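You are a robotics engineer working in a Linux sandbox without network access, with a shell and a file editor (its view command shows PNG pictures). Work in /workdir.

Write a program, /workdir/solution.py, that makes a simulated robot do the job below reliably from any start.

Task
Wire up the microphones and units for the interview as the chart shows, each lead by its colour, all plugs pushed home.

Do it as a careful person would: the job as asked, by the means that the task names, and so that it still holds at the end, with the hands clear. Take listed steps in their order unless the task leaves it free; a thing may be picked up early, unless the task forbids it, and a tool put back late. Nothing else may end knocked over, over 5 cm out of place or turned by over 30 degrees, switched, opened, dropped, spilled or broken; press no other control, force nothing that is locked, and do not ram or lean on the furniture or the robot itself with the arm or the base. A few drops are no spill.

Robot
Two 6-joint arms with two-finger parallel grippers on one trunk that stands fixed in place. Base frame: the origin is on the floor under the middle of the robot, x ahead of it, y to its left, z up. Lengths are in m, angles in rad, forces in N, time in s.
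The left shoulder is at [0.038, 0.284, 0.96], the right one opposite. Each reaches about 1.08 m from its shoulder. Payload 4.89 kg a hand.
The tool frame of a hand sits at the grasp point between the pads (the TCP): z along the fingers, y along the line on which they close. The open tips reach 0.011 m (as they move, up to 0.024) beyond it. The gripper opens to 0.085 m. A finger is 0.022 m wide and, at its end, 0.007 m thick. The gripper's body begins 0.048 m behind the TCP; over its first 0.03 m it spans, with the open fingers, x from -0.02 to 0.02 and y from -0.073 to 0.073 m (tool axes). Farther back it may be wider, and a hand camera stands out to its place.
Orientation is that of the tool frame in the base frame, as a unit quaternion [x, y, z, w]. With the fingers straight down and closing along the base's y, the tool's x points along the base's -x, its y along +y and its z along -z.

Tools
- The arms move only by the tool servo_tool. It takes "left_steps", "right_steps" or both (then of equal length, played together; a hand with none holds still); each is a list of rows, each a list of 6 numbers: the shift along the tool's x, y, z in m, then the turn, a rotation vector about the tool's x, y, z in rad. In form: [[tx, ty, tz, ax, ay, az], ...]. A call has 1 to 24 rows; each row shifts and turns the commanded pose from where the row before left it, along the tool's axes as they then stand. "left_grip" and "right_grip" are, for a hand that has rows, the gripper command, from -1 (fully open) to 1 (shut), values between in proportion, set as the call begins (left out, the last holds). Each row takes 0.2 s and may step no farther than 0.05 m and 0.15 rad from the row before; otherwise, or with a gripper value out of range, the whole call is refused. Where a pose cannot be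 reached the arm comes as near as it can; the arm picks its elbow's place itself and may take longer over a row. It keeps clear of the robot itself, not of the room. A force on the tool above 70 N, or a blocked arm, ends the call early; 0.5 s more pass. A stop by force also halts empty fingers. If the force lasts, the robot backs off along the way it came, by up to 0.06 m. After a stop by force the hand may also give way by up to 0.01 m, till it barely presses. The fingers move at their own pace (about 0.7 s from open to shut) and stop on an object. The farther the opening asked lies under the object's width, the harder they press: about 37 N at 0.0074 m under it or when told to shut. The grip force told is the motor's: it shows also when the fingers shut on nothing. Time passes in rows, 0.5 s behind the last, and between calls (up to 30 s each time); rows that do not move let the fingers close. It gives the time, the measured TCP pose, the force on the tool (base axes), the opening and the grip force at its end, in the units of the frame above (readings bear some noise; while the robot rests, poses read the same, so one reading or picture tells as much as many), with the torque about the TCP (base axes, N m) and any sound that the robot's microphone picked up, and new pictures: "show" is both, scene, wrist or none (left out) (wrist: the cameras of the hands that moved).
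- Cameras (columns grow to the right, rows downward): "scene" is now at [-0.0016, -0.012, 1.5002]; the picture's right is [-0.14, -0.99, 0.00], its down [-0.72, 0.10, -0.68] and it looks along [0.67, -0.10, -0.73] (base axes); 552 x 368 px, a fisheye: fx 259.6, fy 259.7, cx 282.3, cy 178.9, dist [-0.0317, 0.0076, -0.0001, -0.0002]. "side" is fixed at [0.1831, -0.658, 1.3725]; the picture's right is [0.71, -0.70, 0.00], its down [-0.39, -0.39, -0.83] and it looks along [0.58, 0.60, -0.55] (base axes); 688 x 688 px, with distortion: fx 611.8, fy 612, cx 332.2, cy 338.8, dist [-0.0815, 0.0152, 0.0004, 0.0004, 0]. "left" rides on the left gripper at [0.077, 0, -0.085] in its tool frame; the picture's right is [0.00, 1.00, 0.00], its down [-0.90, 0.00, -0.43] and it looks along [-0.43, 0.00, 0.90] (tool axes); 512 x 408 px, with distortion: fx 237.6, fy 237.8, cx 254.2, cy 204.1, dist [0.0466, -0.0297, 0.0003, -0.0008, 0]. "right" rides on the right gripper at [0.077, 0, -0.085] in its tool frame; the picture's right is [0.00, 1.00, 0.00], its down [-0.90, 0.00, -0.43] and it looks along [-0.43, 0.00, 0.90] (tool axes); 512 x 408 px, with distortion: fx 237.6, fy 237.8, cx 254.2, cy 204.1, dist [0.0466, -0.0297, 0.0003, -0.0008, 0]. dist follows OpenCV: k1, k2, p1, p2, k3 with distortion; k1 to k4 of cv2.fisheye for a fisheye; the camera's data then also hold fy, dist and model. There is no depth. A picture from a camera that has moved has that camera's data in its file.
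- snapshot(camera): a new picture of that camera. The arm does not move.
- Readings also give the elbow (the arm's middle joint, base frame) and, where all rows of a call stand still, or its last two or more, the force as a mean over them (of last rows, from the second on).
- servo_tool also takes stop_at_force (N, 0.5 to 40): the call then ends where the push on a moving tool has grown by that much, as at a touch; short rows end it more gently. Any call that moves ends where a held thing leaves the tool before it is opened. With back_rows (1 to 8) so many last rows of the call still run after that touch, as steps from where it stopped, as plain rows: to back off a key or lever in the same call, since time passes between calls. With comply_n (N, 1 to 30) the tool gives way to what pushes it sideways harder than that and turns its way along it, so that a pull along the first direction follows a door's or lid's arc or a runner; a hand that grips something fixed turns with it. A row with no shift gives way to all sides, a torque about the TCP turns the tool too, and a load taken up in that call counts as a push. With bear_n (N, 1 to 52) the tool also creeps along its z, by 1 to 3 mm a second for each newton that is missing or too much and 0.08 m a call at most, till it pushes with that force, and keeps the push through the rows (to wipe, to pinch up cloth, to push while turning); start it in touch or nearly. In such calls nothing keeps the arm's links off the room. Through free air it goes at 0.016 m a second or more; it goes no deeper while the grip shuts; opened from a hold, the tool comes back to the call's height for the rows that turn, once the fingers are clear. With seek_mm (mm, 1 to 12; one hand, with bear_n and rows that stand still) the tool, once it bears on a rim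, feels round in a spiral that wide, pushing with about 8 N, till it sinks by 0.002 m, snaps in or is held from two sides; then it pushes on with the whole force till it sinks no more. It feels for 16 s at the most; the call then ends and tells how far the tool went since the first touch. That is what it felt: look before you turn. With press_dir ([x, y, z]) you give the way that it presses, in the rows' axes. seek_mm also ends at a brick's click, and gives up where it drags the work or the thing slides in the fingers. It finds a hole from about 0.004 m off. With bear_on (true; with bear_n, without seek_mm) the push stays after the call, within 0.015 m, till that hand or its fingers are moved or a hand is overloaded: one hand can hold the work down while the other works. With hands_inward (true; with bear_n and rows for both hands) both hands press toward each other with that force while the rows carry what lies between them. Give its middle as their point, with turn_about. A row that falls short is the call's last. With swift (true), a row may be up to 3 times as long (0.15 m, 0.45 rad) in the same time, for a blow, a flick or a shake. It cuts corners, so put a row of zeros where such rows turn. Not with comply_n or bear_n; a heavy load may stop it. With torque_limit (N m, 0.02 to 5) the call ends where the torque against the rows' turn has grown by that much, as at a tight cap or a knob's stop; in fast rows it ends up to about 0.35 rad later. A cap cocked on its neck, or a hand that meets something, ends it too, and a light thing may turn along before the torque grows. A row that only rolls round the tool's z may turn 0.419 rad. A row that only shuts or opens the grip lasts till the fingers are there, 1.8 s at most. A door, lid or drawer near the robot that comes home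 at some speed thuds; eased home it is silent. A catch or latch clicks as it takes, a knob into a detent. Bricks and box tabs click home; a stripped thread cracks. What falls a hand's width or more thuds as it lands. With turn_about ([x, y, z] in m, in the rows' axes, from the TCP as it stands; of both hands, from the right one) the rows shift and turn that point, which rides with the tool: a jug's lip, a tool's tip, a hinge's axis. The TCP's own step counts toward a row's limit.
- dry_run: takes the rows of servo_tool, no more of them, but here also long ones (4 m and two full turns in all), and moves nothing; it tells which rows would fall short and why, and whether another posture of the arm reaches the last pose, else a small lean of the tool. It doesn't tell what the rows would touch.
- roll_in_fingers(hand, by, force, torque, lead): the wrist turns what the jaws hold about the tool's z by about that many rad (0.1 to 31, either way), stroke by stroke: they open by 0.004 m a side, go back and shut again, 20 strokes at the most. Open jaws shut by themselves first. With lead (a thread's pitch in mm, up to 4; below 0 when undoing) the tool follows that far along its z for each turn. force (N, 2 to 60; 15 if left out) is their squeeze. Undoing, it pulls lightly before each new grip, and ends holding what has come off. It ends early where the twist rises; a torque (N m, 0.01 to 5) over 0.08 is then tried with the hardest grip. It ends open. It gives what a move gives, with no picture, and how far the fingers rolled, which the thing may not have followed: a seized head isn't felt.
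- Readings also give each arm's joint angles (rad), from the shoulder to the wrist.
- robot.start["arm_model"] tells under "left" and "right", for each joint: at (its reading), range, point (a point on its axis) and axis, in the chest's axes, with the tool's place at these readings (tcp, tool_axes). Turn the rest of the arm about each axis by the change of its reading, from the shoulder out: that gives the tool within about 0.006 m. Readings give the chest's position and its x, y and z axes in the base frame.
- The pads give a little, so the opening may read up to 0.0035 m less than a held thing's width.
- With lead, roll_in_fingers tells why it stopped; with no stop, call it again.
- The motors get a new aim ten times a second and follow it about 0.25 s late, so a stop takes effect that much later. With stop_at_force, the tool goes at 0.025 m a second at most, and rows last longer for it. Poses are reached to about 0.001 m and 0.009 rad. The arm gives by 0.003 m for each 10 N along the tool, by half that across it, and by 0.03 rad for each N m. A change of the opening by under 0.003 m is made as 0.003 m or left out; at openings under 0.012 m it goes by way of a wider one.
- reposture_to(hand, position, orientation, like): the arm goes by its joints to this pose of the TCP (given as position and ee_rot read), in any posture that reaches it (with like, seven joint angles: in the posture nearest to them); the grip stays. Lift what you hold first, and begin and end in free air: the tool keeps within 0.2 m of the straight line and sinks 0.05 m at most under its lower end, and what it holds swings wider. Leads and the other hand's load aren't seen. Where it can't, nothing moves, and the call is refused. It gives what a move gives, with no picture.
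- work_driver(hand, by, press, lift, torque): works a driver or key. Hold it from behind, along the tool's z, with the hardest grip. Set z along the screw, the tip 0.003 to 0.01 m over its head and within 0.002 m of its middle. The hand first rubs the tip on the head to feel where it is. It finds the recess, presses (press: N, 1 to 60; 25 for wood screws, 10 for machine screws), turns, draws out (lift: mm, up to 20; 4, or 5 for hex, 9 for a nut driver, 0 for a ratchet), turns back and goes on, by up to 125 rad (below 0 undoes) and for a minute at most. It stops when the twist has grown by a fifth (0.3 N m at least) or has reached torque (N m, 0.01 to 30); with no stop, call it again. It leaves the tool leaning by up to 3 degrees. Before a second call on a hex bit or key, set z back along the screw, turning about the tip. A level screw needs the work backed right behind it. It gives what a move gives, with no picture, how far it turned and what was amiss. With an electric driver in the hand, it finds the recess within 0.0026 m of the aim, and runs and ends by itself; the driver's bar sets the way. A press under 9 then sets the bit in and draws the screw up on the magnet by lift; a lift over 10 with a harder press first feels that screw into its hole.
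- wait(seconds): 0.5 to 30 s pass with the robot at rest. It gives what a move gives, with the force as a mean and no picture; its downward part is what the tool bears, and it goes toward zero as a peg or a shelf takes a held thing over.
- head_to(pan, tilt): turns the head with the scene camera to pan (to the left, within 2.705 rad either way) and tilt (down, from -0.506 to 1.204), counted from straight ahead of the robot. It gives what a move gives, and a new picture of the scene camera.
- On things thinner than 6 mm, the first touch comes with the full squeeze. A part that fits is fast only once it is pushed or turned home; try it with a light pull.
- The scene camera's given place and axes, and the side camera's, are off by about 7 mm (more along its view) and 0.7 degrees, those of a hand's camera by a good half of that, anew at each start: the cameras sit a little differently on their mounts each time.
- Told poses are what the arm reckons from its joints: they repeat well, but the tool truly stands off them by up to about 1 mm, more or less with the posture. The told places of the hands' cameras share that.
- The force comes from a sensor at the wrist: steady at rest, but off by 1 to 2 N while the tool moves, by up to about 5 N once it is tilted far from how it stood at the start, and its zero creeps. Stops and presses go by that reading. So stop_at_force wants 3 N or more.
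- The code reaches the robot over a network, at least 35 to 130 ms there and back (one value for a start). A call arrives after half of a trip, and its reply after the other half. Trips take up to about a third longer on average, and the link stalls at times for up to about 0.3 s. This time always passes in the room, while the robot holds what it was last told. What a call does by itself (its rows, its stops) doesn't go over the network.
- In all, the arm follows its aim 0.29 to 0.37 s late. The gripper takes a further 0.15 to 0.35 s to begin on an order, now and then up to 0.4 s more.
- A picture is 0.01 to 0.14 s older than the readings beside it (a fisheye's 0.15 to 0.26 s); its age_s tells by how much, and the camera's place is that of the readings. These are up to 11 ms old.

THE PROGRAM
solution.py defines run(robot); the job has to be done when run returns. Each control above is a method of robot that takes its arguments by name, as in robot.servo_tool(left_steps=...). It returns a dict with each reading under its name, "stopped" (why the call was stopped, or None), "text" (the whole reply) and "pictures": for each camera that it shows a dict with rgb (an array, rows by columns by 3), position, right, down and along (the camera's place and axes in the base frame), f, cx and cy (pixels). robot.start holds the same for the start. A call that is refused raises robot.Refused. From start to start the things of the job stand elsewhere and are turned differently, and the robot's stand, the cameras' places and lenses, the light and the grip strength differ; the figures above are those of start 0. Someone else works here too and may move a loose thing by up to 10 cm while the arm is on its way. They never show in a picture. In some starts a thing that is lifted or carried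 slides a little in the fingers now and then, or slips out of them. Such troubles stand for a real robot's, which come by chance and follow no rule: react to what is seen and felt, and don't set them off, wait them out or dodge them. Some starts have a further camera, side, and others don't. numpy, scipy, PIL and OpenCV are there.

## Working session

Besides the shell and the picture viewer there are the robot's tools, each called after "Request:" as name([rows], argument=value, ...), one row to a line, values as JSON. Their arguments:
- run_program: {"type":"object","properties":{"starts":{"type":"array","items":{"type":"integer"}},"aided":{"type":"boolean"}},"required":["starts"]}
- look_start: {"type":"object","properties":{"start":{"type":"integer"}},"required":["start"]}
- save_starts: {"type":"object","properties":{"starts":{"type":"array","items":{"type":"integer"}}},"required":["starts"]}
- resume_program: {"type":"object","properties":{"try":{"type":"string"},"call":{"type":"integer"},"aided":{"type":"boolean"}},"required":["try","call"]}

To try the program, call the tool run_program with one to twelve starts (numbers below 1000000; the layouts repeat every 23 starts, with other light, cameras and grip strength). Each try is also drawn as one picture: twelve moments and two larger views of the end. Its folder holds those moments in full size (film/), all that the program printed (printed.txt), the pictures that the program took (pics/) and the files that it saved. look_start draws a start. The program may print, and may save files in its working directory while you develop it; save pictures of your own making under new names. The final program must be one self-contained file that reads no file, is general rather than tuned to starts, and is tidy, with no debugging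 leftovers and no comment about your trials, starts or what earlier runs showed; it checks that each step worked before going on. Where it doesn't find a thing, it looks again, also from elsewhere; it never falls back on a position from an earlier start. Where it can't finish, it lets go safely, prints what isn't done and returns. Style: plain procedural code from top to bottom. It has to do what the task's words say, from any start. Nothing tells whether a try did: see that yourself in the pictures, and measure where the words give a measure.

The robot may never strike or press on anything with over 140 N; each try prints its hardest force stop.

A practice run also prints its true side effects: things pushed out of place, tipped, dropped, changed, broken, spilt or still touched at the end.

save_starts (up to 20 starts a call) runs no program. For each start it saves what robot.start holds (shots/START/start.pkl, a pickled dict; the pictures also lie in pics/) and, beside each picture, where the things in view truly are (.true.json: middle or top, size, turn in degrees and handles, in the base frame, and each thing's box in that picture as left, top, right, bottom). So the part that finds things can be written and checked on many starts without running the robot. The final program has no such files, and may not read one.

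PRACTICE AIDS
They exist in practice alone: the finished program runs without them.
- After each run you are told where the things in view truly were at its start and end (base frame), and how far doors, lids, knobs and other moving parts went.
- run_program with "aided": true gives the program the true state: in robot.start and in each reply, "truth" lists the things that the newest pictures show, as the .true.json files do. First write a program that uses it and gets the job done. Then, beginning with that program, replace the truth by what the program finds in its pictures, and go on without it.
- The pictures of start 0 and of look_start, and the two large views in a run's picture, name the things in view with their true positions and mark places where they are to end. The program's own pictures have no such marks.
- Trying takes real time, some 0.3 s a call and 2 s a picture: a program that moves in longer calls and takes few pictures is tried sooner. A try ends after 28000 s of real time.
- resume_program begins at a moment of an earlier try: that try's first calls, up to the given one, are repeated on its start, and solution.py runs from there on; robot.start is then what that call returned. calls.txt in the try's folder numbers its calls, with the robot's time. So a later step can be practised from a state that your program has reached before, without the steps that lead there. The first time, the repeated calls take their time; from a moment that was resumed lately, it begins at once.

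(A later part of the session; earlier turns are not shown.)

Request:
run_program(starts=[0,1,2,3,5,7,8,14,16,20,22,9], aided=true)

```text
start 0: the program ran to its end; ended at 936 s after 440 calls; force stops 4, the hardest at 88 N; side effects: none; picture: runs/011_start0/film.png
truly, at the start (base frame, m): red patch lead middle [0.812, 0.305, 0.744]; red microphone plug middle [0.789, 0.163, 0.75], turned 179.0 degrees; red microphone plug middle [0.827, 0.162, 0.75], turned -1.0 degrees; yellow patch lead middle [0.735, 0.288, 0.744]; yellow microphone plug middle [0.718, 0.146, 0.75], turned 0.0 degrees; yellow microphone plug middle [0.752, 0.146, 0.75], turned -180.0 degrees; green patch lead middle [0.663, 0.281, 0.744]; green microphone plug middle [0.644, 0.139, 0.75], turned -1.0 degrees; green microphone plug middle [0.675, 0.138, 0.75], turned 179.0 degrees; blue patch lead middle [0.799, -0.383, 0.743]; blue jack plug middle [0.788, -0.246, 0.747], turned -3.0 degrees; blue jack plug middle [0.823, -0.248, 0.747], turned 176.0 degrees; white patch lead middle [0.739, -0.401, 0.743]; white jack plug middle [0.717, -0.265, 0.747], turned -179.0 degrees; white jack plug middle [0.752, -0.263, 0.747], turned 2.0 degrees; orange patch lead middle [0.635, -0.374, 0.743]
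truly, at the end (base frame, m): red patch lead middle [0.852, 0.135, 0.925]; red microphone plug middle [0.871, 0.073, 0.8], turned 115.0 degrees; red microphone plug middle [0.893, 0.16, 0.8], turned -155.0 degrees; yellow patch lead middle [0.853, 0.143, 0.906]; yellow microphone plug middle [0.872, 0.029, 0.8], turned 130.0 degrees; yellow microphone plug middle [0.878, 0.252, 0.801], turned 178.0 degrees; green patch lead middle [0.856, 0.185, 0.842]; green microphone plug middle [0.872, -0.015, 0.8], turned 148.0 degrees; green microphone plug middle [0.872, 0.358, 0.8], turned 173.0 degrees; blue patch lead middle [0.884, -0.149, 0.908]; blue jack plug middle [0.872, -0.06, 0.791], turned 57.0 degrees; blue jack plug middle [0.884, -0.235, 0.791], turned -2.0 degrees; white patch lead middle [0.79, -0.204, 0.81]; white jack plug middle [0.873, -0.104, 0.791], turned 121.0 degrees; white jack plug middle [0.664, -0.294, 0.791], turned -180.0 degrees; orange patch lead middle [0.617, -0.205, 0.853]
Not done: the purple lead is not in link RETURN.
CPU 135 END 936 seated 13 {'---': 22, 'PINCH': 2, 'cone': 2, 'SHORT': 7, 'box again': 1, 'HEARD': 0}

start 1: the program ran to its end; ended at 1237 s after 603 calls; force stops 10, the hardest at 92 N; side effects: none; picture: runs/011_start1/film.png
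truly, at the start (base frame, m): red patch lead middle [0.81, 0.356, 0.744]; red microphone plug middle [0.787, 0.213, 0.75], turned 179.0 degrees; red microphone plug middle [0.826, 0.212, 0.75], turned -1.0 degrees; yellow patch lead middle [0.735, 0.338, 0.744]; yellow microphone plug middle [0.718, 0.196, 0.75], turned 0.0 degrees; yellow microphone plug middle [0.752, 0.196, 0.75], turned -180.0 degrees; green patch lead middle [0.676, 0.388, 0.744]; green microphone plug middle [0.644, 0.248, 0.75], turned -7.0 degrees; green microphone plug middle [0.675, 0.245, 0.75], turned 173.0 degrees; blue patch lead middle [0.854, -0.318, 0.774]; blue jack plug middle [0.806, -0.207, 0.747], turned -177.0 degrees; blue jack plug middle [0.839, -0.204, 0.747], turned 5.0 degrees; white patch lead middle [0.725, -0.369, 0.744]; white jack plug middle [0.715, -0.231, 0.747], turned 180.0 degrees; white jack plug middle [0.752, -0.232, 0.747], turned 175.0 degrees; orange patch lead middle [0.682, -0.373, 0.744]
truly, at the end (base frame, m): red patch lead middle [0.946, 0.177, 0.919]; red microphone plug middle [0.896, 0.119, 0.8], turned 119.0 degrees; red microphone plug middle [0.889, 0.217, 0.8], turned -163.0 degrees; yellow patch lead middle [0.888, 0.218, 0.836]; yellow microphone plug middle [0.9, 0.075, 0.8], turned 111.0 degrees; yellow microphone plug middle [0.882, 0.306, 0.8], turned 172.0 degrees; green patch lead middle [0.887, 0.231, 0.855]; green microphone plug middle [0.904, 0.032, 0.8], turned 146.0 degrees; green microphone plug middle [0.91, 0.407, 0.8], turned 168.0 degrees; blue patch lead middle [0.91, -0.091, 0.838]; blue jack plug middle [0.909, -0.013, 0.791], turned 125.0 degrees; blue jack plug middle [0.914, -0.198, 0.791], turned -23.0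 degrees; white patch lead middle [0.878, -0.19, 0.804]; white jack plug middle [0.913, -0.056, 0.791], turned 100.0 degrees; white jack plug middle [0.874, -0.294, 0.791], turned 4.0 degrees; orange patch lead middle [0.849, -0.227, 0.786]
Not done: the orange lead is not in recorder OUT.
Not done: the purple lead is not in link RETURN.
CPU 225 END 1237 seated 12 {'---': 34, 'PINCH': 13, 'cone': 1, 'SHORT': 16, 'box again': 2, 'HEARD': 0}

start 2: the program ran to its end; ended at 666 s after 321 calls; force stops 0; side effects: none; picture: runs/011_start2/film.png
truly, at the start (base frame, m): red patch lead middle [0.805, 0.289, 0.744]; red microphone plug middle [0.786, 0.146, 0.75], turned 180.0 degrees; red microphone plug middle [0.824, 0.146, 0.75], turned 0.0 degrees; yellow patch lead middle [0.735, 0.288, 0.744]; yellow microphone plug middle [0.718, 0.146, 0.75], turned 0.0 degrees; yellow microphone plug middle [0.752, 0.146, 0.75], turned -180.0 degrees; green patch lead middle [0.696, 0.339, 0.745]; green microphone plug middle [0.638, 0.206, 0.75], turned 163.0 degrees; green microphone plug middle [0.672, 0.197, 0.75], turned 168.0 degrees; blue patch lead middle [0.811, -0.377, 0.743]; blue jack plug middle [0.787, -0.241, 0.747], turned 3.0 degrees; blue jack plug middle [0.822, -0.24, 0.747], turned -178.0 degrees; white patch lead middle [0.735, -0.379, 0.743]; white jack plug middle [0.718, -0.242, 0.747], turned 179.0 degrees; white jack plug middle [0.752, -0.242, 0.747], turned 0.0 degrees; orange patch lead middle [0.664, -0.428, 0.743]
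truly, at the end (base frame, m): red patch lead middle [0.955, 0.106, 0.915]; red microphone plug middle [0.893, 0.062, 0.8], turned 143.0 degrees; red microphone plug middle [0.891, 0.144, 0.801], turned -155.0 degrees; yellow patch lead middle [0.888, 0.162, 0.835]; yellow microphone plug middle [0.891, 0.018, 0.8], turned 97.0 degrees; yellow microphone plug middle [0.943, 0.244, 0.8], turned 175.0 degrees; green patch lead middle [0.906, 0.175, 0.86]; green microphone plug middle [0.889, -0.025, 0.8], turned 140.0 degrees; green microphone plug middle [0.95, 0.355, 0.8], turned -179.0 degrees; blue patch lead middle [0.891, -0.159, 0.909]; blue jack plug middle [0.887, -0.07, 0.791], turned 59.0 degrees; blue jack plug middle [0.899, -0.242, 0.791], turned -2.0 degrees; white patch lead middle [0.865, -0.227, 0.887]; white jack plug middle [0.886, -0.114, 0.791], turned 112.0 degrees; white jack plug middle [0.88, -0.342, 0.791], turned 0.0 degrees; orange patch lead middle [0.957, -0.429, 0.889]
Not done: the purple lead is not in link RETURN.
CPU 96 END 666 seated 13 {'---': 15, 'PINCH': 1, 'cone': 0, 'SHORT': 0, 'box again': 0, 'HEARD': 0}

start 3: the program ran to its end; ended at 727 s after 408 calls; force stops 0; side effects: iv purple lead a on the floor; iv purple lead b on the floor; picture: runs/011_start3/film.png
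truly, at the start (base frame, m): red patch lead middle [0.805, 0.339, 0.744]; red microphone plug middle [0.786, 0.196, 0.75], turned 180.0 degrees; red microphone plug middle [0.824, 0.196, 0.75], turned 0.0 degrees; yellow patch lead middle [0.735, 0.338, 0.744]; yellow microphone plug middle [0.718, 0.196, 0.75], turned 0.0 degrees; yellow microphone plug middle [0.752, 0.196, 0.75], turned -180.0 degrees; green patch lead middle [0.672, 0.372, 0.744]; green microphone plug middle [0.647, 0.231, 0.75], turned -4.0 degrees; green microphone plug middle [0.678, 0.229, 0.75], turned 176.0 degrees; blue patch lead middle [0.805, -0.329, 0.743]; blue jack plug middle [0.787, -0.192, 0.747], turned 0.0 degrees; blue jack plug middle [0.823, -0.192, 0.747], turned 179.0 degrees; white patch lead middle [0.74, -0.32, 0.743]; white jack plug middle [0.716, -0.184, 0.747], turned -178.0 degrees; white jack plug middle [0.751, -0.182, 0.747], turned 3.0 degrees; orange patch lead middle [0.641, -0.309, 0.743]
truly, at the end (base frame, m): red patch lead middle [0.795, 0.145, 0.878]; red microphone plug middle [0.753, 0.025, 0.8], turned 50.0 degrees; red microphone plug middle [0.898, 0.205, 0.8], turned -153.0 degrees; yellow patch lead middle [0.789, 0.172, 0.843]; yellow microphone plug middle [0.711, 0.013, 0.8], turned 57.0 degrees; yellow microphone plug middle [0.872, 0.31, 0.8], turned -171.0 degrees; green patch lead middle [0.784, 0.199, 0.842]; green microphone plug middle [0.669, 0.001, 0.8], turned 64.0 degrees; green microphone plug middle [0.898, 0.395, 0.8], turned 174.0 degrees; blue patch lead middle [0.661, -0.137, 0.853]; blue jack plug middle [0.63, -0.029, 0.808], turned 56.0 degrees; blue jack plug middle [0.74, -0.082, 0.792], turned 3.0 degrees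; white patch lead middle [0.725, -0.163, 0.845]; white jack plug middle [0.584, -0.024, 0.791], turned 25.0 degrees; white jack plug middle [0.87, -0.287, 0.791], turned -11.0 degrees; orange patch lead middle [0.939, -0.359, 0.911]
Not done: the purple lead is not in mixer RETURN.
Not done: the purple lead is not in link RETURN.
CPU 104 END 727 seated 12 {'---': 24, 'PINCH': 0, 'cone': 1, 'SHORT': 25, 'box again': 0, 'HEARD': 2}

start 5: the program ran to its end; ended at 793 s after 455 calls; force stops 1, the hardest at 93 N; side effects: iv guest b tipped; iv mixer tipped; iv link tipped; iv purple lead a on the floor; iv purple lead b on the floor; iv mixer was pushed out of place; picture: runs/011_start5/film.png
truly, at the start (base frame, m): red patch lead middle [0.805, 0.289, 0.744]; red microphone plug middle [0.786, 0.146, 0.75], turned 180.0 degrees; red microphone plug middle [0.824, 0.146, 0.75], turned 0.0 degrees; yellow patch lead middle [0.735, 0.288, 0.744]; yellow microphone plug middle [0.718, 0.146, 0.75], turned 0.0 degrees; yellow microphone plug middle [0.752, 0.146, 0.75], turned -180.0 degrees; green patch lead middle [0.628, 0.327, 0.744]; green microphone plug middle [0.634, 0.184, 0.75], turned 8.0 degrees; green microphone plug middle [0.664, 0.188, 0.75], turned -172.0 degrees; blue patch lead middle [0.808, -0.392, 0.743]; blue jack plug middle [0.79, -0.255, 0.747], turned 0.0 degrees; blue jack plug middle [0.825, -0.255, 0.747], turned 179.0 degrees; white patch lead middle [0.727, -0.406, 0.743]; white jack plug middle [0.712, -0.268, 0.747], turned 178.0 degrees; white jack plug middle [0.747, -0.269, 0.747], turned -1.0 degrees; orange patch lead middle [0.647, -0.387, 0.743]
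truly, at the end (base frame, m): red patch lead middle [0.693, -0.145, 0.892]; red microphone plug middle [0.554, -0.351, 0.922], turned 74.0 degrees; red microphone plug middle [0.837, 0.045, 0.806], turned -87.0 degrees; yellow patch lead middle [0.62, -0.168, 0.909]; yellow microphone plug middle [0.524, -0.375, 0.946], turned 61.0 degrees; yellow microphone plug middle [0.716, 0.0, 0.8], turned -128.0 degrees; green patch lead middle [0.588, -0.179, 0.897]; green microphone plug middle [0.494, -0.396, 0.969], turned 121.0 degrees; green microphone plug middle [0.663, 0.034, 0.794], turned -140.0 degrees; blue patch lead middle [0.475, -0.445, 1.06]; blue jack plug middle [0.463, -0.417, 0.996], turned 3.0 degrees; blue jack plug middle [0.472, -0.474, 0.881], turned -10.0 degrees; white patch lead middle [0.505, -0.462, 1.09]; white jack plug middle [0.435, -0.446, 1.013], turned 54.0 degrees; white jack plug middle [0.536, -0.519, 0.933], turned 19.0 degrees; orange patch lead middle [0.739, -0.397, 0.846]
Not done: the purple lead is not in mixer RETURN.
Not done: the purple lead is not in link RETURN.
CPU 111 END 793 seated 12 {'---': 25, 'PINCH': 0, 'cone': 1, 'SHORT': 42, 'box again': 0, 'HEARD': 1}

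start 7: the program ran to its end; ended at 678 s after 360 calls; force stops 0; side effects: iv guest b tipped; iv amp tipped; iv taper tipped; iv amp on the floor; iv purple lead a on the floor; iv purple lead b on the floor; picture: runs/011_start7/film.png
truly, at the start (base frame, m): red patch lead middle [0.821, 0.296, 0.744]; red microphone plug middle [0.796, 0.153, 0.75], turned 178.0 degrees; red microphone plug middle [0.835, 0.152, 0.75], turned -2.0 degrees; yellow patch lead middle [0.731, 0.288, 0.744]; yellow microphone plug middle [0.719, 0.145, 0.75], turned 2.0 degrees; yellow microphone plug middle [0.753, 0.146, 0.75], turned -178.0 degrees; green patch lead middle [0.65, 0.315, 0.744]; green microphone plug middle [0.641, 0.172, 0.75], turned 3.0 degrees; green microphone plug middle [0.672, 0.173, 0.75], turned -177.0 degrees; blue patch lead middle [0.804, -0.404, 0.743]; blue jack plug middle [0.795, -0.266, 0.747], turned -3.0 degrees; blue jack plug middle [0.83, -0.268, 0.747], turned 176.0 degrees; white patch lead middle [0.728, -0.376, 0.744]; white jack plug middle [0.719, -0.238, 0.747], turned 176.0 degrees; white jack plug middle [0.754, -0.24, 0.747], turned 175.0 degrees; orange patch lead middle [0.684, -0.415, 0.745]
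truly, at the end (base frame, m): red patch lead middle [0.834, 0.022, 0.881]; red microphone plug middle [0.767, -0.122, 0.8], turned 85.0 degrees; red microphone plug middle [0.903, 0.166, 0.8], turned 162.0 degrees; yellow patch lead middle [0.818, 0.05, 0.846]; yellow microphone plug middle [0.74, -0.156, 0.8], turned 72.0 degrees; yellow microphone plug middle [0.897, 0.257, 0.8], turned 177.0 degrees; green patch lead middle [0.792, 0.027, 0.815]; green microphone plug middle [0.714, -0.19, 0.801], turned 86.0 degrees; green microphone plug middle [0.848, 0.272, 0.786], turned -148.0 degrees; blue patch lead middle [0.773, -0.23, 0.845]; blue jack plug middle [0.687, -0.227, 0.793], turned 19.0 degrees; blue jack plug middle [0.826, -0.073, 0.758], turned -130.0 degrees; white patch lead middle [0.715, -0.313, 0.81]; white jack plug middle [0.66, -0.262, 0.791], turned -8.0 degrees; white jack plug middle [0.863, -0.282, 0.775], turned 46.0 degrees; orange patch lead middle [0.882, -0.287, 0.804]
Not done: the purple lead is not in mixer RETURN.
Not done: the purple lead is not in link RETURN.
CPU 112 END 678 seated 12 {'---': 19, 'PINCH': 1, 'cone': 0, 'SHORT': 21, 'box again': 0, 'HEARD': 2}

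start 8: the program ran to its end; ended at 673 s after 331 calls; force stops 0; side effects: none; picture: runs/011_start8/film.png
truly, at the start (base frame, m): red patch lead middle [0.805, 0.289, 0.744]; red microphone plug middle [0.786, 0.146, 0.75], turned 180.0 degrees; red microphone plug middle [0.824, 0.146, 0.75], turned 0.0 degrees; yellow patch lead middle [0.735, 0.288, 0.744]; yellow microphone plug middle [0.718, 0.146, 0.75], turned 0.0 degrees; yellow microphone plug middle [0.752, 0.146, 0.75], turned -180.0 degrees; green patch lead middle [0.638, 0.298, 0.744]; green microphone plug middle [0.634, 0.155, 0.75], turned 5.0 degrees; green microphone plug middle [0.665, 0.157, 0.75], turned -175.0 degrees; blue patch lead middle [0.8, -0.382, 0.743]; blue jack plug middle [0.793, -0.244, 0.747], turned -4.0 degrees; blue jack plug middle [0.828, -0.247, 0.747], turned 175.0 degrees; white patch lead middle [0.738, -0.362, 0.743]; white jack plug middle [0.716, -0.226, 0.747], turned -179.0 degrees; white jack plug middle [0.751, -0.225, 0.747], turned 2.0 degrees; orange patch lead middle [0.643, -0.374, 0.743]
truly, at the end (base frame, m): red patch lead middle [0.951, 0.121, 0.913]; red microphone plug middle [0.898, 0.065, 0.8], turned 128.0 degrees; red microphone plug middle [0.884, 0.148, 0.8], turned -168.0 degrees; yellow patch lead middle [0.878, 0.167, 0.834]; yellow microphone plug middle [0.901, 0.022, 0.8], turned 137.0 degrees; yellow microphone plug middle [0.94, 0.26, 0.8], turned 170.0 degrees; green patch lead middle [0.884, 0.18, 0.851]; green microphone plug middle [0.904, -0.022, 0.8], turned 156.0 degrees; green microphone plug middle [0.894, 0.36, 0.8], turned 169.0 degrees; blue patch lead middle [0.902, -0.158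, 0.907]; blue jack plug middle [0.906, -0.067, 0.791], turned 53.0 degrees; blue jack plug middle [0.893, -0.245, 0.791], turned -12.0 degrees; white patch lead middle [0.885, -0.248, 0.831]; white jack plug middle [0.909, -0.11, 0.791], turned 101.0 degrees; white jack plug middle [0.871, -0.336, 0.792], turned 0.0 degrees; orange patch lead middle [0.915, -0.442, 0.83]
CPU 86 END 673 seated 14 {'---': 14, 'PINCH': 0, 'cone': 1, 'SHORT': 0, 'box again': 0, 'HEARD': 0}

start 14: the program ran to its end; ended at 908 s after 417 calls; force stops 10, the hardest at 107 N; side effects: iv amp tipped; picture: runs/011_start14/film.png
truly, at the start (base frame, m): red patch lead middle [0.805, 0.239, 0.744]; red microphone plug middle [0.786, 0.096, 0.75], turned 180.0 degrees; red microphone plug middle [0.824, 0.096, 0.75], turned 0.0 degrees; yellow patch lead middle [0.735, 0.238, 0.744]; yellow microphone plug middle [0.718, 0.096, 0.75], turned 0.0 degrees; yellow microphone plug middle [0.752, 0.096, 0.75], turned -180.0 degrees; green patch lead middle [0.664, 0.23, 0.744]; green microphone plug middle [0.645, 0.088, 0.75], turned -2.0 degrees; green microphone plug middle [0.676, 0.087, 0.75], turned 178.0 degrees; blue patch lead middle [0.832, -0.427, 0.743]; blue jack plug middle [0.802, -0.297, 0.747], turned 15.0 degrees; blue jack plug middle [0.836, -0.288, 0.747], turned -166.0 degrees; white patch lead middle [0.758, -0.323, 0.743]; white jack plug middle [0.729, -0.187, 0.747], turned -176.0 degrees; white jack plug middle [0.764, -0.184, 0.747], turned 5.0 degrees; orange patch lead middle [0.704, -0.422, 0.743]
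truly, at the end (base frame, m): red patch lead middle [0.842, 0.167, 0.891]; red microphone plug middle [0.811, 0.081, 0.8], turned 110.0 degrees; red microphone plug middle [0.891, 0.117, 0.8], turned -161.0 degrees; yellow patch lead middle [0.848, 0.139, 0.84]; yellow microphone plug middle [0.804, 0.037, 0.8], turned 103.0 degrees; yellow microphone plug middle [0.874, 0.205, 0.8], turned -175.0 degrees; green patch lead middle [0.845, 0.182, 0.829]; green microphone plug middle [0.797, -0.006, 0.8], turned 115.0 degrees; green microphone plug middle [0.943, 0.315, 0.8], turned 169.0 degrees; blue patch lead middle [0.723, -0.047, 0.827]; blue jack plug middle [0.791, -0.05, 0.791], turned 31.0 degrees; blue jack plug middle [0.812, -0.175, 0.794], turned 27.0 degrees; white patch lead middle [0.818, -0.241, 0.827]; white jack plug middle [0.785, -0.094, 0.791], turned 118.0 degrees; white jack plug middle [0.895, -0.39, 0.791], turned -12.0 degrees; orange patch lead middle [0.98, -0.459, 0.899]
Not done: the purple lead is not in mixer RETURN.
Not done: the purple lead is not in link RETURN.
CPU 134 END 908 seated 12 {'---': 25, 'PINCH': 4, 'cone': 0, 'SHORT': 19, 'box again': 0, 'HEARD': 0}

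start 16: the program ran to its end; ended at 719 s after 353 calls; force stops 0; side effects: none; picture: runs/011_start16/film.png
truly, at the start (base frame, m): red patch lead middle [0.805, 0.289, 0.744]; red microphone plug middle [0.786, 0.146, 0.75], turned 180.0 degrees; red microphone plug middle [0.824, 0.146, 0.75], turned 0.0 degrees; yellow patch lead middle [0.735, 0.288, 0.744]; yellow microphone plug middle [0.718, 0.146, 0.75], turned 0.0 degrees; yellow microphone plug middle [0.752, 0.146, 0.75], turned -180.0 degrees; green patch lead middle [0.655, 0.295, 0.744]; green microphone plug middle [0.632, 0.153, 0.75], turned -3.0 degrees; green microphone plug middle [0.663, 0.152, 0.75], turned 177.0 degrees; blue patch lead middle [0.841, -0.393, 0.743]; blue jack plug middle [0.808, -0.273, 0.747], turned 30.0 degrees; blue jack plug middle [0.838, -0.256, 0.747], turned 29.0 degrees; white patch lead middle [0.742, -0.39, 0.743]; white jack plug middle [0.726, -0.252, 0.747], turned 82.0 degrees; white jack plug middle [0.761, -0.253, 0.747], turned 0.0 degrees; orange patch lead middle [0.615, -0.382, 0.742]
truly, at the end (base frame, m): red patch lead middle [0.938, 0.113, 0.927]; red microphone plug middle [0.897, 0.06, 0.8], turned 128.0 degrees; red microphone plug middle [0.897, 0.15, 0.8], turned -151.0 degrees; yellow patch lead middle [0.888, 0.16, 0.836]; yellow microphone plug middle [0.896, 0.016, 0.8], turned 99.0 degrees; yellow microphone plug middle [0.88, 0.255, 0.8], turned 175.0 degrees; green patch lead middle [0.882, 0.178, 0.847]; green microphone plug middle [0.895, -0.027, 0.8], turned 118.0 degrees; green microphone plug middle [0.893, 0.36, 0.8], turned 170.0 degrees; blue patch lead middle [0.896, -0.194, 0.805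]; blue jack plug middle [0.922, -0.257, 0.791], turned 3.0 degrees; blue jack plug middle [0.894, -0.072, 0.792], turned -11.0 degrees; white patch lead middle [0.885, -0.263, 0.819]; white jack plug middle [0.893, -0.116, 0.791], turned 78.0 degrees; white jack plug middle [0.893, -0.351, 0.791], turned 5.0 degrees; orange patch lead middle [0.978, -0.439, 0.831]
CPU 96 END 719 seated 14 {'---': 15, 'PINCH': 1, 'cone': 1, 'SHORT': 0, 'box again': 0, 'HEARD': 0}

start 20: the program ran to its end; ended at 895 s after 440 calls; force stops 0; side effects: none; picture: runs/011_start20/film.png
truly, at the start (base frame, m): red patch lead middle [0.805, 0.239, 0.744]; red microphone plug middle [0.786, 0.096, 0.75], turned 180.0 degrees; red microphone plug middle [0.824, 0.096, 0.75], turned 0.0 degrees; yellow patch lead middle [0.735, 0.238, 0.744]; yellow microphone plug middle [0.718, 0.096, 0.75], turned 0.0 degrees; yellow microphone plug middle [0.752, 0.096, 0.75], turned -180.0 degrees; green patch lead middle [0.639, 0.236, 0.744]; green microphone plug middle [0.632, 0.092, 0.75], turned 4.0 degrees; green microphone plug middle [0.663, 0.094, 0.75], turned -176.0 degrees; blue patch lead middle [0.819, -0.427, 0.744]; blue jack plug middle [0.812, -0.287, 0.747], turned 13.0 degrees; blue jack plug middle [0.843, -0.299, 0.749], turned -166.0 degrees; white patch lead middle [0.764, -0.436, 0.743]; white jack plug middle [0.722, -0.305, 0.747], turned -169.0 degrees; white jack plug middle [0.756, -0.298, 0.747], turned 5.0 degrees; orange patch lead middle [0.642, -0.44, 0.743]
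truly, at the end (base frame, m): red patch lead middle [0.951, 0.054, 0.906]; red microphone plug middle [0.872, 0.02, 0.8], turned 120.0 degrees; red microphone plug middle [0.889, 0.1, 0.801], turned -163.0 degrees; yellow patch lead middle [0.888, 0.124, 0.842]; yellow microphone plug middle [0.876, -0.024, 0.8], turned 115.0 degrees; yellow microphone plug middle [0.977, 0.197, 0.8], turned 180.0 degrees; green patch lead middle [0.878, 0.136, 0.852]; green microphone plug middle [0.881, -0.068, 0.8], turned 133.0 degrees; green microphone plug middle [0.902, 0.317, 0.8], turned 169.0 degrees; blue patch lead middle [0.831, -0.273, 0.79]; blue jack plug middle [0.9, -0.288, 0.791], turned 173.0 degrees; blue jack plug middle [0.852, -0.121, 0.792], turned -156.0 degrees; white patch lead middle [0.868, -0.272, 0.831]; white jack plug middle [0.885, -0.112, 0.791], turned 79.0 degrees; white jack plug middle [0.879, -0.386, 0.791], turned -7.0 degrees; orange patch lead middle [0.988, -0.465, 0.841]
CPU 117 END 894 seated 14 {'---': 18, 'PINCH': 1, 'cone': 3, 'SHORT': 12, 'box again': 1, 'HEARD': 1}

start 22: the program ran to its end; ended at 1056 s after 520 calls; force stops 0; side effects: none; picture: runs/011_start22/film.png
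truly, at the start (base frame, m): red patch lead middle [0.816, 0.262, 0.744]; red microphone plug middle [0.788, 0.12, 0.75], turned 176.0 degrees; red microphone plug middle [0.826, 0.118, 0.75], turned -4.0 degrees; yellow patch lead middle [0.735, 0.238, 0.744]; yellow microphone plug middle [0.718, 0.096, 0.75], turned 0.0 degrees; yellow microphone plug middle [0.752, 0.096, 0.75], turned -180.0 degrees; green patch lead middle [0.656, 0.237, 0.744]; green microphone plug middle [0.643, 0.094, 0.75], turned 1.0 degrees; green microphone plug middle [0.675, 0.094, 0.75], turned -179.0 degrees; blue patch lead middle [0.804, -0.421, 0.743]; blue jack plug middle [0.786, -0.285, 0.747], turned 1.0 degrees; blue jack plug middle [0.821, -0.284, 0.747], turned 179.0 degrees; white patch lead middle [0.776, -0.417, 0.745]; white jack plug middle [0.737, -0.284, 0.747], turned 25.0 degrees; white jack plug middle [0.76, -0.285, 0.75], turned -86.0 degrees; orange patch lead middle [0.694, -0.424, 0.743]
truly, at the end (base frame, m): red patch lead middle [0.963, 0.069, 0.906]; red microphone plug middle [0.895, 0.02, 0.8], turned 133.0 degrees; red microphone plug middle [0.892, 0.105, 0.8], turned -162.0 degrees; yellow patch lead middle [0.894, 0.127, 0.832]; yellow microphone plug middle [0.895, -0.024, 0.8], turned 131.0 degrees; yellow microphone plug middle [0.958, 0.206, 0.8], turned 178.0 degrees; green patch lead middle [0.915, 0.131, 0.858]; green microphone plug middle [0.895, -0.068, 0.8], turned 138.0 degrees; green microphone plug middle [0.973, 0.301, 0.8], turned 169.0 degrees; blue patch lead middle [0.912, -0.2, 0.907]; blue jack plug middle [0.895, -0.112, 0.791], turned 41.0 degrees; blue jack plug middle [0.927, -0.285, 0.791], turned 1.0 degrees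; white patch lead middle [0.897, -0.293, 0.83]; white jack plug middle [0.887, -0.387, 0.791], turned -19.0 degrees; white jack plug middle [0.895, -0.156, 0.792], turned 19.0 degrees; orange patch lead middle [0.997, -0.471, 0.835]
CPU 141 END 1056 seated 14 {'---': 22, 'PINCH': 1, 'cone': 1, 'SHORT': 2, 'box again': 1, 'HEARD': 0}

start 9: the program ran to its end; ended at 697 s after 331 calls; force stops 0; side effects: none; picture: runs/011_start9/film.png
truly, at the start (base frame, m): red patch lead middle [0.817, 0.339, 0.744]; red microphone plug middle [0.789, 0.197, 0.75], turned 176.0 degrees; red microphone plug middle [0.828, 0.195, 0.75], turned -4.0 degrees; yellow patch lead middle [0.735, 0.338, 0.744]; yellow microphone plug middle [0.718, 0.196, 0.75], turned 0.0 degrees; yellow microphone plug middle [0.752, 0.196, 0.75], turned -180.0 degrees; green patch lead middle [0.652, 0.387, 0.744]; green microphone plug middle [0.643, 0.244, 0.75], turned 3.0 degrees; green microphone plug middle [0.674, 0.245, 0.75], turned -177.0 degrees; blue patch lead middle [0.814, -0.343, 0.743]; blue jack plug middle [0.792, -0.21, 0.747], turned 10.0 degrees; blue jack plug middle [0.827, -0.204, 0.747], turned -171.0 degrees; white patch lead middle [0.727, -0.331, 0.743]; white jack plug middle [0.715, -0.193, 0.747], turned 177.0 degrees; white jack plug middle [0.75, -0.194, 0.747], turned -2.0 degrees; orange patch lead middle [0.642, -0.338, 0.743]
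truly, at the end (base frame, m): red patch lead middle [0.933, 0.16, 0.931]; red microphone plug middle [0.892, 0.117, 0.8], turned 123.0 degrees; red microphone plug middle [0.898, 0.198, 0.8], turned -156.0 degrees; yellow patch lead middle [0.876, 0.219, 0.826]; yellow microphone plug middle [0.891, 0.073, 0.8], turned 99.0 degrees; yellow microphone plug middle [0.924, 0.303, 0.8], turned 169.0 degrees; green patch lead middle [0.886, 0.222, 0.848]; green microphone plug middle [0.891, 0.029, 0.8], turned 131.0 degrees; green microphone plug middle [0.92, 0.387, 0.8], turned 168.0 degrees; blue patch lead middle [0.878, -0.134, 0.867]; blue jack plug middle [0.891, -0.015, 0.791], turned 33.0 degrees; blue jack plug middle [0.821, -0.205, 0.791], turned -12.0 degrees; white patch lead middle [0.888, -0.189, 0.855]; white jack plug middle [0.89, -0.059, 0.791], turned 102.0 degrees; white jack plug middle [0.896, -0.295, 0.791], turned -9.0 degrees; orange patch lead middle [0.974, -0.391, 0.824]
CPU 88 END 697 seated 14 {'---': 15, 'PINCH': 0, 'cone': 0, 'SHORT': 0, 'box again': 0, 'HEARD': 0}
```

```bash
cd /workdir && cat src/s5_plan.py src/s6_look.py
```

```text
# ---------------------------------------------------------------- planning

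def plug_rods(plug):
    """A plug as rods (end, end, radius)."""
    size, shoulder, direction = PLUGS[plug["kind"]], plug["shoulder"], plug["direction"]
    rear, nose = shoulder - direction * size["barrel"], size["nose"] - size["nose_radius"]
    return [(shoulder - direction * 0.005, rear + direction * 0.005, size["radius"]),
            (shoulder, shoulder + direction * nose, size["nose_radius"]),
            (rear, rear - direction * CONE, 0.004)]


def fixed_rods(hand):
    """Knobs, microphone stalks and heads, and the plugs that are already in."""
    z, rods = top_height(hand), []
    for knob in MIXER_KNOBS:
        spot = on_box(world["boxes"]["mixer"], knob, z + 0.006)
        rods.append((spot, spot, 0.015))
    for name in MICROPHONES:
        if name in world["boxes"]:
            foot, knee, head = (on_box(world["boxes"][name], (x, 0), z + h)
                                for x, h in ((0.038, 0), (0.040, 0.045), (0.077, 0.122)))
            rods += [(foot, knee, 0.007), (knee, head, 0.015), (head, head, 0.032)]
    for plug in seated_plugs(hand):
        rods += plug_rods(plug)
    return rods


def rod_distance(points, rods):
    distance = np.full(points.shape[:-1], 1.0)
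    for a, b, radius in rods:
        along = np.clip((points - a) @ (b - a) / max((b - a) @ (b - a), 1e-9), 0, 1)
        distance = np.minimum(distance, np.linalg.norm(points - a - along[..., None] * (b - a), axis=-1) - radius)
    return distance


def box_distance(hand, points):
    distance = np.full(points.shape[:-1], 1.0)
    for name, (x, y, yaw) in world["boxes"].items():
        local = (points - [x, y, top_height(hand)]) @ turn([0, 0, yaw])
        beyond = np.concatenate([np.abs(local[..., :2]) - half_size(name), local[..., 2:]], -1)
        distance = np.minimum(distance, np.linalg.norm(np.maximum(beyond, 0), axis=-1) + np.minimum(beyond.max(-1), 0))
    return distance


def room_distance(points):
    """Distance to the chart that leans behind the mixer and to the wall on the left."""
    x, y, _ = world["boxes"]["mixer"]
    chart = (x + 0.14 + 0.6 * np.maximum(points[..., 2] - 0.76, 0) - points[..., 0]) * 0.85
    return np.minimum(np.maximum(chart, np.abs(points[..., 1] - y + 0.1) - 0.28), y + 0.75 - points[..., 1])


def gripper_points(gap):
    """Points on the hand, about a centimetre apart, in the tool frame."""
    points = []
    for piece in gripper_pieces(gap):
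        corners = piece.reshape(2, 2, 2, 3)
        counts = [int(np.linalg.norm(np.diff(corners, axis=k), axis=-1).max() / 0.014) + 2 for k in range(3)]
        a, b, c = (np.linspace([1, 0], [0, 1], n) for n in counts)
        points.append(np.einsum("ai,bj,ck,ijkx->abcx", a, b, c, corners).reshape(-1, 3))
    return np.concatenate(points)


def clearance(hand, poses, gap, extra=None):
    """For each tool pose, how near hand and wrist come to anything fixed; -1 where it is out of reach."""
    p, R = np.array([pose[0] for pose in poses]), np.array([pose[1] for pose in poses])
    local = gripper_points(gap)
    if extra is not None:
        local = np.r_[local, extra]
    _, wrist, reached = arm_joints(hand, p, R)
    body = p[:, None] - np.linspace(0.11, 0.27, 7)[:, None] * R[:, None, :, 2]
    points = np.concatenate([p[:, None] + local @ R.transpose(0, 2, 1), body, wrist], 1)
    radii = np.r_[np.zeros(len(local)), np.full(7, 0.042), np.full(3, 0.075)]
    table = points[..., 2] - table_height(hand) + 0.008
    distance = np.minimum.reduce([box_distance(hand, points), rod_distance(points, fixed_rods(hand)),
                                  room_distance(points), table])
    return np.where(reached, (distance - radii).min(1), -1)


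def raised(pose, height):
    return pose[0] + height * UP, pose[1]


def backed_off(pose, distance):
    return pose[0] - distance * pose[1][:, 2], pose[1]


def shifted(pose, offset):
    return pose[0] + offset, pose[1]


def sight_clearance(hand, pose, target):
    """How far the hand camera's line of sight to the target stays from boxes and from plugs that are in."""
    eye = pose[0] + pose[1] @ CAMERA_AT
    points = np.linspace(eye, target + 0.015 * unit(eye - target), 30)
    stubs = [(plug["shoulder"], plug["shoulder"] + 0.08 * UP, 0.008) for plug in seated_plugs(hand)]
    return min(box_distance(hand, points).min(), rod_distance(points, stubs).min())


def lowest_corner(pose, gap):
    p, R = pose
    pieces = gripper_pieces(gap)
    return (p + np.r_[pieces[0], pieces[5]] @ R.T)[:, 2].min()


def make_grasp(hand, plug, lean, roll, shift, gap, flip):
    """Fingertips astride the barrel and leaning back over the cord, as deep as what it lies on allows.

    The camera is above the plug, or behind it if the hand is flipped."""
    direction, middle, top = plug["direction"], barrel_middle(plug), top_height(hand)
    across = turn(roll * direction) @ unit(np.cross(UP, direction))
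    above = np.cross(direction, across)
    x, z = np.cos(lean) * direction + np.sin(lean) * above, np.sin(lean) * direction - np.cos(lean) * above
    behind, depth = 0.024 + 0.0115 * (np.radians(50) - lean), 0.009
    corner = plug["shoulder"] - behind * direction - (depth + 0.022 * np.sin(min(lean, 0))) * above + shift * across
    pose = corner + 0.011 * x - 0.024 * z, np.c_[x, np.cross(z, x), z] * ([-1, -1, 1] if flip else 1)
    on_top = middle[2] > top and box_distance(hand, np.r_[middle[:2], top]) < 0.005
    lack = max((top + 0.003 if on_top else table_height(hand) + 0.001) - lowest_corner(pose, gap), 0) / max(above[2], 0.01)
    return {"pose": shifted(pose, lack * above), "gap": gap, "depth": depth - lack, "lean": lean, "roll": roll,
            "flip": flip, "approach": unit(above + UP - across * across[2]),
            "cost": 50 * abs(shift) + 0.3 * abs(roll) + 2 * abs(across[2])}


def plan_grasps(hand, plug, neighbours, leans, flips=(False,)):
    """For each lean and flip that is possible, the best grasp."""
    radius, best = PLUGS[plug["kind"]]["radius"], {}
    rods = [rod for other in neighbours for rod in plug_rods(other)]
    rolls = (0, -7, 7, -13, 13) + (() if plug["flat"] else (-30, 30, -60, 60, -90, 90, -135, 135, 180))
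    for play, shifts in ((0.010, (0, -0.002, 0.002)), (0.006, (0,))):
        gap = 2 * radius + play + 0.004 * (plug["kind"] == "cord")
        grasps = [make_grasp(hand, plug, np.radians(lean), np.radians(roll), shift, gap, flip)
                  for lean in leans for roll in rolls for shift in shifts for flip in flips]
        grasps = [grasp for grasp in grasps if grasp["depth"] > min(0.003, 0.5 * radius) and grasp["pose"][1][2, 2] < -0.5]
        if not grasps:
            continue
        room = np.minimum.reduce([clearance(hand, [shifted(g["pose"], back * g["approach"]) for g in grasps], gap)
                                  for back in (0, 0.05)])
        fingers = gripper_points(gap)
        pads = (fingers[:, 2] > 0) & (np.abs(fingers[:, 1]) < gap / 2 + 0.0075)
        for grasp, free in zip(grasps, room):
            near = rod_distance(grasp["pose"][0] + fingers @ grasp["pose"][1].T, rods)
            grasp["cost"] += (200 * max(0.007 - free, 0) + 150 * max(0.002 - near[pads].min(), 0) + 40 * max(-near.min(), 0)
                              + 60 * (0.010 - play) + 150 * max(min(0.0058, radius) - grasp["depth"], 0))
            key = grasp["lean"], grasp["flip"]
            if free > 0.0025 and grasp["cost"] < best.get(key, {"cost": np.inf})["cost"]:
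                best[key] = grasp
    return list(best.values())


def in_hand(plug, pose):
    """The plug's shoulder and direction in the tool frame, once the fingers have centred it."""
    p, R = pose
    return (R.T @ (plug["shoulder"] - p)) * [1, 0, 1], unit((R.T @ plug["direction"]) * [1, 0, 1])


def plugging_pose(held, point, yaw):
    """The tool pose that holds the plug upright with its shoulder at the point."""
    shoulder, direction = held
    R = tool(yaw, np.arctan2(direction[0], direction[2]))
    return point - R @ shoulder, R


def release_gap(kind):
    return 2 * PLUGS[kind]["radius"] + 0.009


def plan_plugging(hand, kind, held, socket, avoid=()):
    """The best turn about the vertical for putting a held plug in: (cost, yaw), or None."""
    yaws, point = np.radians(np.arange(-90, 91, 15)), socket_point(hand, socket)
    homes = [plugging_pose(held, point, yaw) for yaw in yaws]
    poses = [pose for home in homes for pose in (home, raised(home, 0.08), backed_off(home, 0.03), backed_off(home, 0.06))]
    room = clearance(hand, poses, release_gap(kind)).reshape(len(yaws), -1).min(1)
    sight = np.array([sight_clearance(hand, raised(home, 0.045), point) for home in homes])
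    costs = 0.6 * np.abs(yaws) + 150 * np.maximum(0.012 - room, 0) + 100 * (room < 0.002) + 200 * np.maximum(0.004 - sight, 0)
    for yaw in avoid:
        costs += 2 * (np.abs(yaws - yaw) < 0.4)
    return (costs.min(), yaws[costs.argmin()]) if costs.min() < 100 else None


def misses_near(point):
    """How often a grip has come to nothing at this spot."""
    return sum(np.linalg.norm(point - miss) < 0.012 for miss in world["misses"])


def plan_connection(hand, plugs, neighbours, sockets):
    """Choose plug, grasp and socket together; None if no plug can be taken in a way that can be put in.

    The plug nearer the boxes goes first, since the other one may be dragged toward them."""
    plans, pluggings = [], {}
    for plug in plugs:
        middle = barrel_middle(plug)
        if misses_near(middle) >= 2:
            continue
        others = [other for other in plugs + neighbours if other is not plug]
        rank = 1.5 * any(barrel_middle(other)[0] > middle[0] for other in plugs) + 2 * misses_near(middle)
        for grasp in plan_grasps(hand, plug, others, (45, 52, 38, 31, 24)):
            for order, socket in enumerate(sockets):
                key = grasp["lean"], socket
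                if key not in pluggings:
                    pluggings[key] = plan_plugging(hand, plug["kind"], in_hand(plug, grasp["pose"]), socket)
                if pluggings[key]:
                    cost = grasp["cost"] + pluggings[key][0] + 2 * abs(grasp["lean"] - np.pi / 4) + rank + 2 * order
                    plans.append({"cost": cost, "plug": plug, "grasp": grasp, "socket": socket})
    return min(plans, key=lambda plan: plan["cost"], default=None)


def plan_pinch(hand, plug, cord, neighbours):
    """Any grip on the plug, or on the cord as close to it as may be, to move it by: (piece, grasp) or None."""
    pieces = [(0.0, plug)]
    for i in range(2, len(cord) - 1):
        direction = unit(cord[i - 1] - cord[i + 1])
        flat = cord[i, 2] < table_height(hand) + 0.005
        point = np.r_[cord[i, :2], table_height(hand) + CORD_RADIUS] if flat else cord[i]
        direction = unit(direction * [1, 1, 0]) if flat else direction
        pieces.append((0.3 + 0.1 * i, {"kind": "cord", "shoulder": point + GRIP * direction, "direction": direction,
                                       "flat": flat, "ahead": 0.008 * i + 0.05}))
    best, least = None, np.inf
    for cost, piece in pieces:
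        cost += 1.5 * misses_near(barrel_middle(piece))
        if cost < least:
            for grasp in plan_grasps(hand, piece, neighbours, (0, 20, 40, -20), (False, True)):
                total = cost + grasp["cost"] + 0.5 * abs(grasp["lean"]) + 0.2 * angle_between(grasp["pose"][1], tool())
                if total < least:
                    best, least = (piece, grasp), total
    return best


def resting_pose(hand, kind, held, point, yaw):
    """The tool pose that lays what is held flat on the table, its shoulder over the point, pointing along yaw."""
    shoulder, direction = held
    lean = np.arctan2(direction[2], abs(direction[0]))
    R = tool(wrap(yaw + np.pi), -lean) if direction[0] > 0 else tool(yaw, lean)
    pose = np.r_[point[:2], table_height(hand) + PLUGS[kind]["radius"] + 0.001] - R @ shoulder, R
    return raised(pose, max(table_height(hand) + 0.002 - lowest_corner(pose, release_gap(kind)), 0))


def plan_resting(hand, plug, piece, held, views):
    """A free place in front of the boxes, within the cord's reach, from which the plug is easily taken."""
    x, y, _ = world["boxes"]["mixer"]
    now = piece["shoulder"]
    xs, ys, yaws = (a.ravel() for a in np.meshgrid(x - np.arange(0.10, 0.195, 0.015), now[1] + np.arange(-0.24, 0.25, 0.02),
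                                                   np.radians(np.arange(0, 360, 15))))
    ahead, ways = piece.get("ahead", 0.0) - GRIP * ("ahead" in piece), heading(yaws)
    shoulders = np.c_[xs, ys, np.full(len(xs), table_height(hand) + PLUGS[plug["kind"]]["radius"])]
    footprint = np.array([(along, across) for along in np.arange(-0.05, 0.03, 0.006) for across in np.arange(-0.018, 0.02, 0.006)])
    spots = shoulders[:, None] + footprint @ np.stack([ways, np.cross(UP, ways)], 1) - 0.004 * UP
    clutter, seen = 0, 0
    for view in views:
        pixels = project(view, spots)
        leads = sum(colour_map(view, colour) for colour, *_ in CHART if colour != plug["colour"])
        free = sample(view["free"], pixels)
        clutter, seen = clutter + free * sample(cv2.dilate(leads, np.ones((5, 5))), pixels), seen + free
    costs = (8 * ((clutter + 0.02) / (seen + 0.2)).mean(1) + 3 * np.linalg.norm(shoulders - now, axis=-1)
             + 0.3 * np.abs(wrap(yaws - yaw_of(piece["direction"]))) + 0.8 * np.abs(ways[:, 0])
             + 30 * np.maximum(0.045 - box_distance(hand, spots[:, ::5]).min(1), 0)
             + 30 * np.maximum(x - 0.21 - spots[..., 0].min(1), 0)
             + 30 * np.maximum(np.abs(ys - y - 0.25 * SIDE[hand]) - 0.3, 0))
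    for anchor in seated_plugs(hand):
        if anchor["colour"] == plug["colour"]:
            span = shoulders - 0.045 * ways - anchor["shoulder"]
            costs += (30 * np.maximum(np.linalg.norm(span, axis=-1) - 0.25, 0)
                      + 1.5 * np.maximum(np.abs(wrap(yaws - yaw_of(span))) - 1.2, 0))
    costs += [misses_near(shoulder - MIDDLE * way) for shoulder, way in zip(shoulders, ways)]
    for i in np.argsort(costs)[:600]:
        pose = resting_pose(hand, piece["kind"], held, shoulders[i] - ahead * ways[i], yaws[i])
        later = [make_grasp(hand, {**plug, "shoulder": shoulders[i], "direction": heading(yaws[i] + swing)},
                            np.pi / 4, 0, 0, 0.03, False)["pose"] for swing in (-0.4, 0, 0.4)]
        if clearance(hand, [pose, raised(pose, 0.07)] + later, 0.03).min() > 0.005:
            note("resting", np.round(shoulders[i], 3), round(np.degrees(yaws[i])), round(costs[i], 2))  # DEV
            return pose, shoulders[i]
    return None


def between(start, end, count):
    w = Rotation.from_matrix(start[1].T @ end[1]).as_rotvec()
    return [(start[0] + (end[0] - start[0]) * t, start[1] @ turn(w * t)) for t in np.linspace(0, 1, count)]


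def route(hand, goal, gap, extra=None):
    """Poses that lead from where the hand is to the goal, as low as keeps clear of everything."""
    start, options = world["aim"][hand], []
    for height in (0, 0.87, 0.90, 0.93, 0.96, 1.0):
        for upright in (False, True):
            first, last = (raised(pose, max(height - pose[0][2], 0)) for pose in (start, goal))
            halfway = [((first[0] + last[0]) / 2, tool(0, 0.2))] if upright else []
            stops = [start, first] + halfway + [last, goal]
            poses = [pose for a, b in zip(stops, stops[1:]) for pose in between(a, b, 2 if a[1] is b[1] and height else 12)]
            room = clearance(hand, poses, gap, extra)
            joints = arm_joints(hand, np.array([pose[0] for pose in poses]), np.array([pose[1] for pose in poses]))[0]
            margin = room.min() - min(0.02, room[0] - 0.001, room[-1] - 0.001) - (np.abs(np.diff(joints, axis=0)).max() > 2)
            stops = [b for a, b in zip(stops, stops[1:]) if a[1] is not b[1] or np.linalg.norm(a[0] - b[0]) > 1e-6]
            if margin >= 0:
                return stops
            options.append((margin, stops))
    note("no clear route", max(option[0] for option in options))  # DEV
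    return max(options, key=lambda option: option[0])[1]


# ---------------------------------------------------------------- looking round

def look(hand, pose, gap=None, extra=None):
    """Go to the pose and take a picture there."""
    width = max(finger_gap(hand), gap or 0)
    poses = route(hand, pose, width, extra) if "mixer" in world["boxes"] else [pose]
    if not move(hand, poses, gap, picture=True):
        move(hand, [], rest=2)
        world["reading"] = {**world["reading"], **world["robot"].snapshot(camera=hand)}
    return make_view(hand, world["reading"]["pictures"][hand])


def park(hand):
    pose = np.array([0.58, world["boxes"]["mixer"][1] + 0.42 * SIDE[hand], 1.05]), tool()
    if np.linalg.norm(world["aim"][hand][0] - pose[0]) > 0.01:
        move(hand, route(hand, pose, WIDE_OPEN), WIDE_OPEN)


def sharpen_box(views, box, place):
    return box_candidates(views, box, np.array(place), (0.012, 0.012),
                          place[2] + np.radians(np.arange(-6, 6.1, 1.0)), cell=0.001)[0]


def find_mixer():
    views = []
    for x, y, z in ((0.76, 0.25, 1.02), (0.80, 0.16, 1.04), (0.68, 0.18, 1.08)):
        for hand in SIDE:
            views.append(look(hand, (np.array([x, y * SIDE[hand] - 0.02, z]), tool()), WIDE_OPEN))
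            if hand not in world["table colour"]:
                learn_table_colour(views[-1])
        score, *place = box_candidates(views, "mixer", np.array([0.85, -0.02]), (0.17, 0.25),
                                       np.radians(np.arange(-35, 36, 2.5)), cell=0.002)[0]
        note("mixer", score, place)  # DEV
        if score > 0.74:
            world["boxes"]["mixer"] = place
            return True
    return False


def calibrate_hand(hand):
    park(OTHER[hand])
    s = SIDE[hand]
    for _ in range(3):
        x, y, _ = world["boxes"]["mixer"]
        target = np.array([x, y, top_height(hand)])
        views = [look(hand, camera_pose(target, 0.23, 0, 0.12))]
        score, *place = box_candidates(views, "mixer", target, (0.12, 0.12), np.radians(np.arange(-35, 36, 2.5)), cell=0.002)[0]
        world["boxes"]["mixer"] = sharpen_box(views, "mixer", place)[1:]
        target[:2] = world["boxes"]["mixer"][:2]
        for distance, yaw, pitch in ((0.2, -0.8 * s, 0.15), (0.16, -0.3 * s, 0.6), (0.2, 0.7 * s, 0.3), (0.15, 0.1 * s, 0.25)):
            views.append(look(hand, camera_pose(target + [0.01, 0, 0], distance, yaw, pitch)))
        if calibrate(hand, views):
            world["boxes"]["mixer"] = sharpen_box(views[:2], "mixer", world["boxes"]["mixer"])[1:]
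            return True
    return False


def find_boxes(hand):
    """Find the microphones (left hand) or the units (right hand) beside the mixer."""
    x, y, _ = world["boxes"]["mixer"]
    centre = np.array([x + 0.08, y + 0.33 * SIDE[hand], top_height(hand)])
    yaws, views = np.radians(np.arange(-48, 49, 6)), []
    for shift, distance, pitch in ((0.07, 0.30, 0.15), (-0.07, 0.30, 0.15), (0, 0.36, 0.05), (0.13, 0.28, 0.3)):
        views.append(look(hand, camera_pose(centre + [0, shift * SIDE[hand], 0], distance, 0, pitch), WIDE_OPEN))
        if len(views) < 2:
            continue
        if hand == "left":
            found = box_candidates(views, "host", centre, (0.18, 0.19), yaws, count=3)
            found = dict(zip(MICROPHONES, sorted(found, key=lambda f: f[2])))
        else:
            found = {box: box_candidates(views, box, centre, (0.18, 0.19), yaws)[0] for box in UNITS}
        note("boxes", {k: np.round(v, 3) for k, v in found.items()})  # DEV
        if min(f[0] for f in found.values()) > 0.86:
            for box, f in found.items():
                world["boxes"][box] = sharpen_box(views, box, f[1:])[1:]
            return True
    return False


def find_box_again(hand, box):
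    """Look whether a box has been moved, and where to."""
    x, y, yaw = known = world["boxes"][box]
    target = np.array([x, y, top_height(hand)])
    views = [look(hand, camera_pose(target + [0, shift, 0], 0.32, 0, 0.1), WIDE_OPEN) for shift in (-0.05, 0.05)]
    there = sharpen_box(views, box, known)
    others = [place for name, place in world["boxes"].items() if name != box]
    moved = [found for found in box_candidates(views, box, target, (0.12, 0.12), yaw + np.radians(np.arange(-40, 41, 4)), count=3)
             if all(np.hypot(found[1] - other[0], found[2] - other[1]) > 0.04 for other in others)]
    note("box again", box, np.round(known, 3), np.round(there, 3), np.round(moved, 3).tolist())  # DEV
    if moved and moved[0][0] > max(there[0] + 0.08, 0.7):
        there = sharpen_box(views, box, moved[0][1:])
    if there[0] > 0.7:
        world["boxes"][box] = there[1:]


def look_for_plugs(hand, colour, kind, wanted):
    """Two views from above where the lead was last seen, then all over the table: the plugs and the views."""
    x, y, _ = world["boxes"]["mixer"]
    sides = (0.0, 0.22, 0.42) if colour == "purple" else (0.22, 0.42, 0.0)
    spots = [(x + ahead, y + side * SIDE[hand]) for ahead in (-0.09, 0.06) for side in sides]
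    if colour in world["last seen"]:
        spots.insert(0, world["last seen"][colour][:2])
    best = [], []
    for count, spot in enumerate(spots):
        if best[0] and count > 2:
            break
        target = np.array([min(spot[0] + 0.02, x + 0.08), spot[1], table_height(hand)])
        views = [look(hand, camera_pose(target + [0, shift, 0], 0.30, 0, pitch), WIDE_OPEN)
                 for shift, pitch in ((-0.03, 0.15), (0.03, -0.15 if target[0] < x + 0.03 else 0.0))]
        plugs = find_plugs(views, colour, kind, wanted)
        if len(plugs) == wanted:
            return plugs, views
        if len(plugs) > len(best[0]):
            best = plugs, views
    return best


def look_closely(hand, plug):
    """See a plug from its side and from above: the plug as it now lies (None if it is gone) and the views."""
    middle, along = barrel_middle(plug), wrap(yaw_of(plug["direction"]) + np.pi)
    sides = sorted((wrap(along + np.pi / 2), wrap(along - np.pi / 2)), key=abs)
    views = []
    for choices in ([(yaw, pitch) for pitch in (0.25, 0.05, -0.15) for yaw in sides],
                    [(yaw, pitch) for pitch in (-0.35, -0.15, 0.05) for yaw in (along, wrap(along + np.pi), 0)]):
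        poses = [camera_pose(middle, distance, yaw, pitch) for distance in (0.19, 0.24, 0.3) for yaw, pitch in choices]
        room = clearance(hand, poses, WIDE_OPEN)
        usable = [pose for pose, free in zip(poses, room) if free > 0.015 and sight_clearance(hand, pose, middle) > 0.002]
        views.append(look(hand, usable[0] if usable else poses[room.argmax()], WIDE_OPEN))
    near = [seen for seen in find_plugs(views, plug["colour"], plug["kind"]) if np.linalg.norm(barrel_middle(seen) - middle) < 0.03]
    seen = min(near, key=lambda seen: np.linalg.norm(barrel_middle(seen) - middle), default=None)
    note("close look", seen and (np.round((seen["shoulder"] - plug["shoulder"]) * 1000, 1), show(seen)))  # DEV
    return seen, views
```

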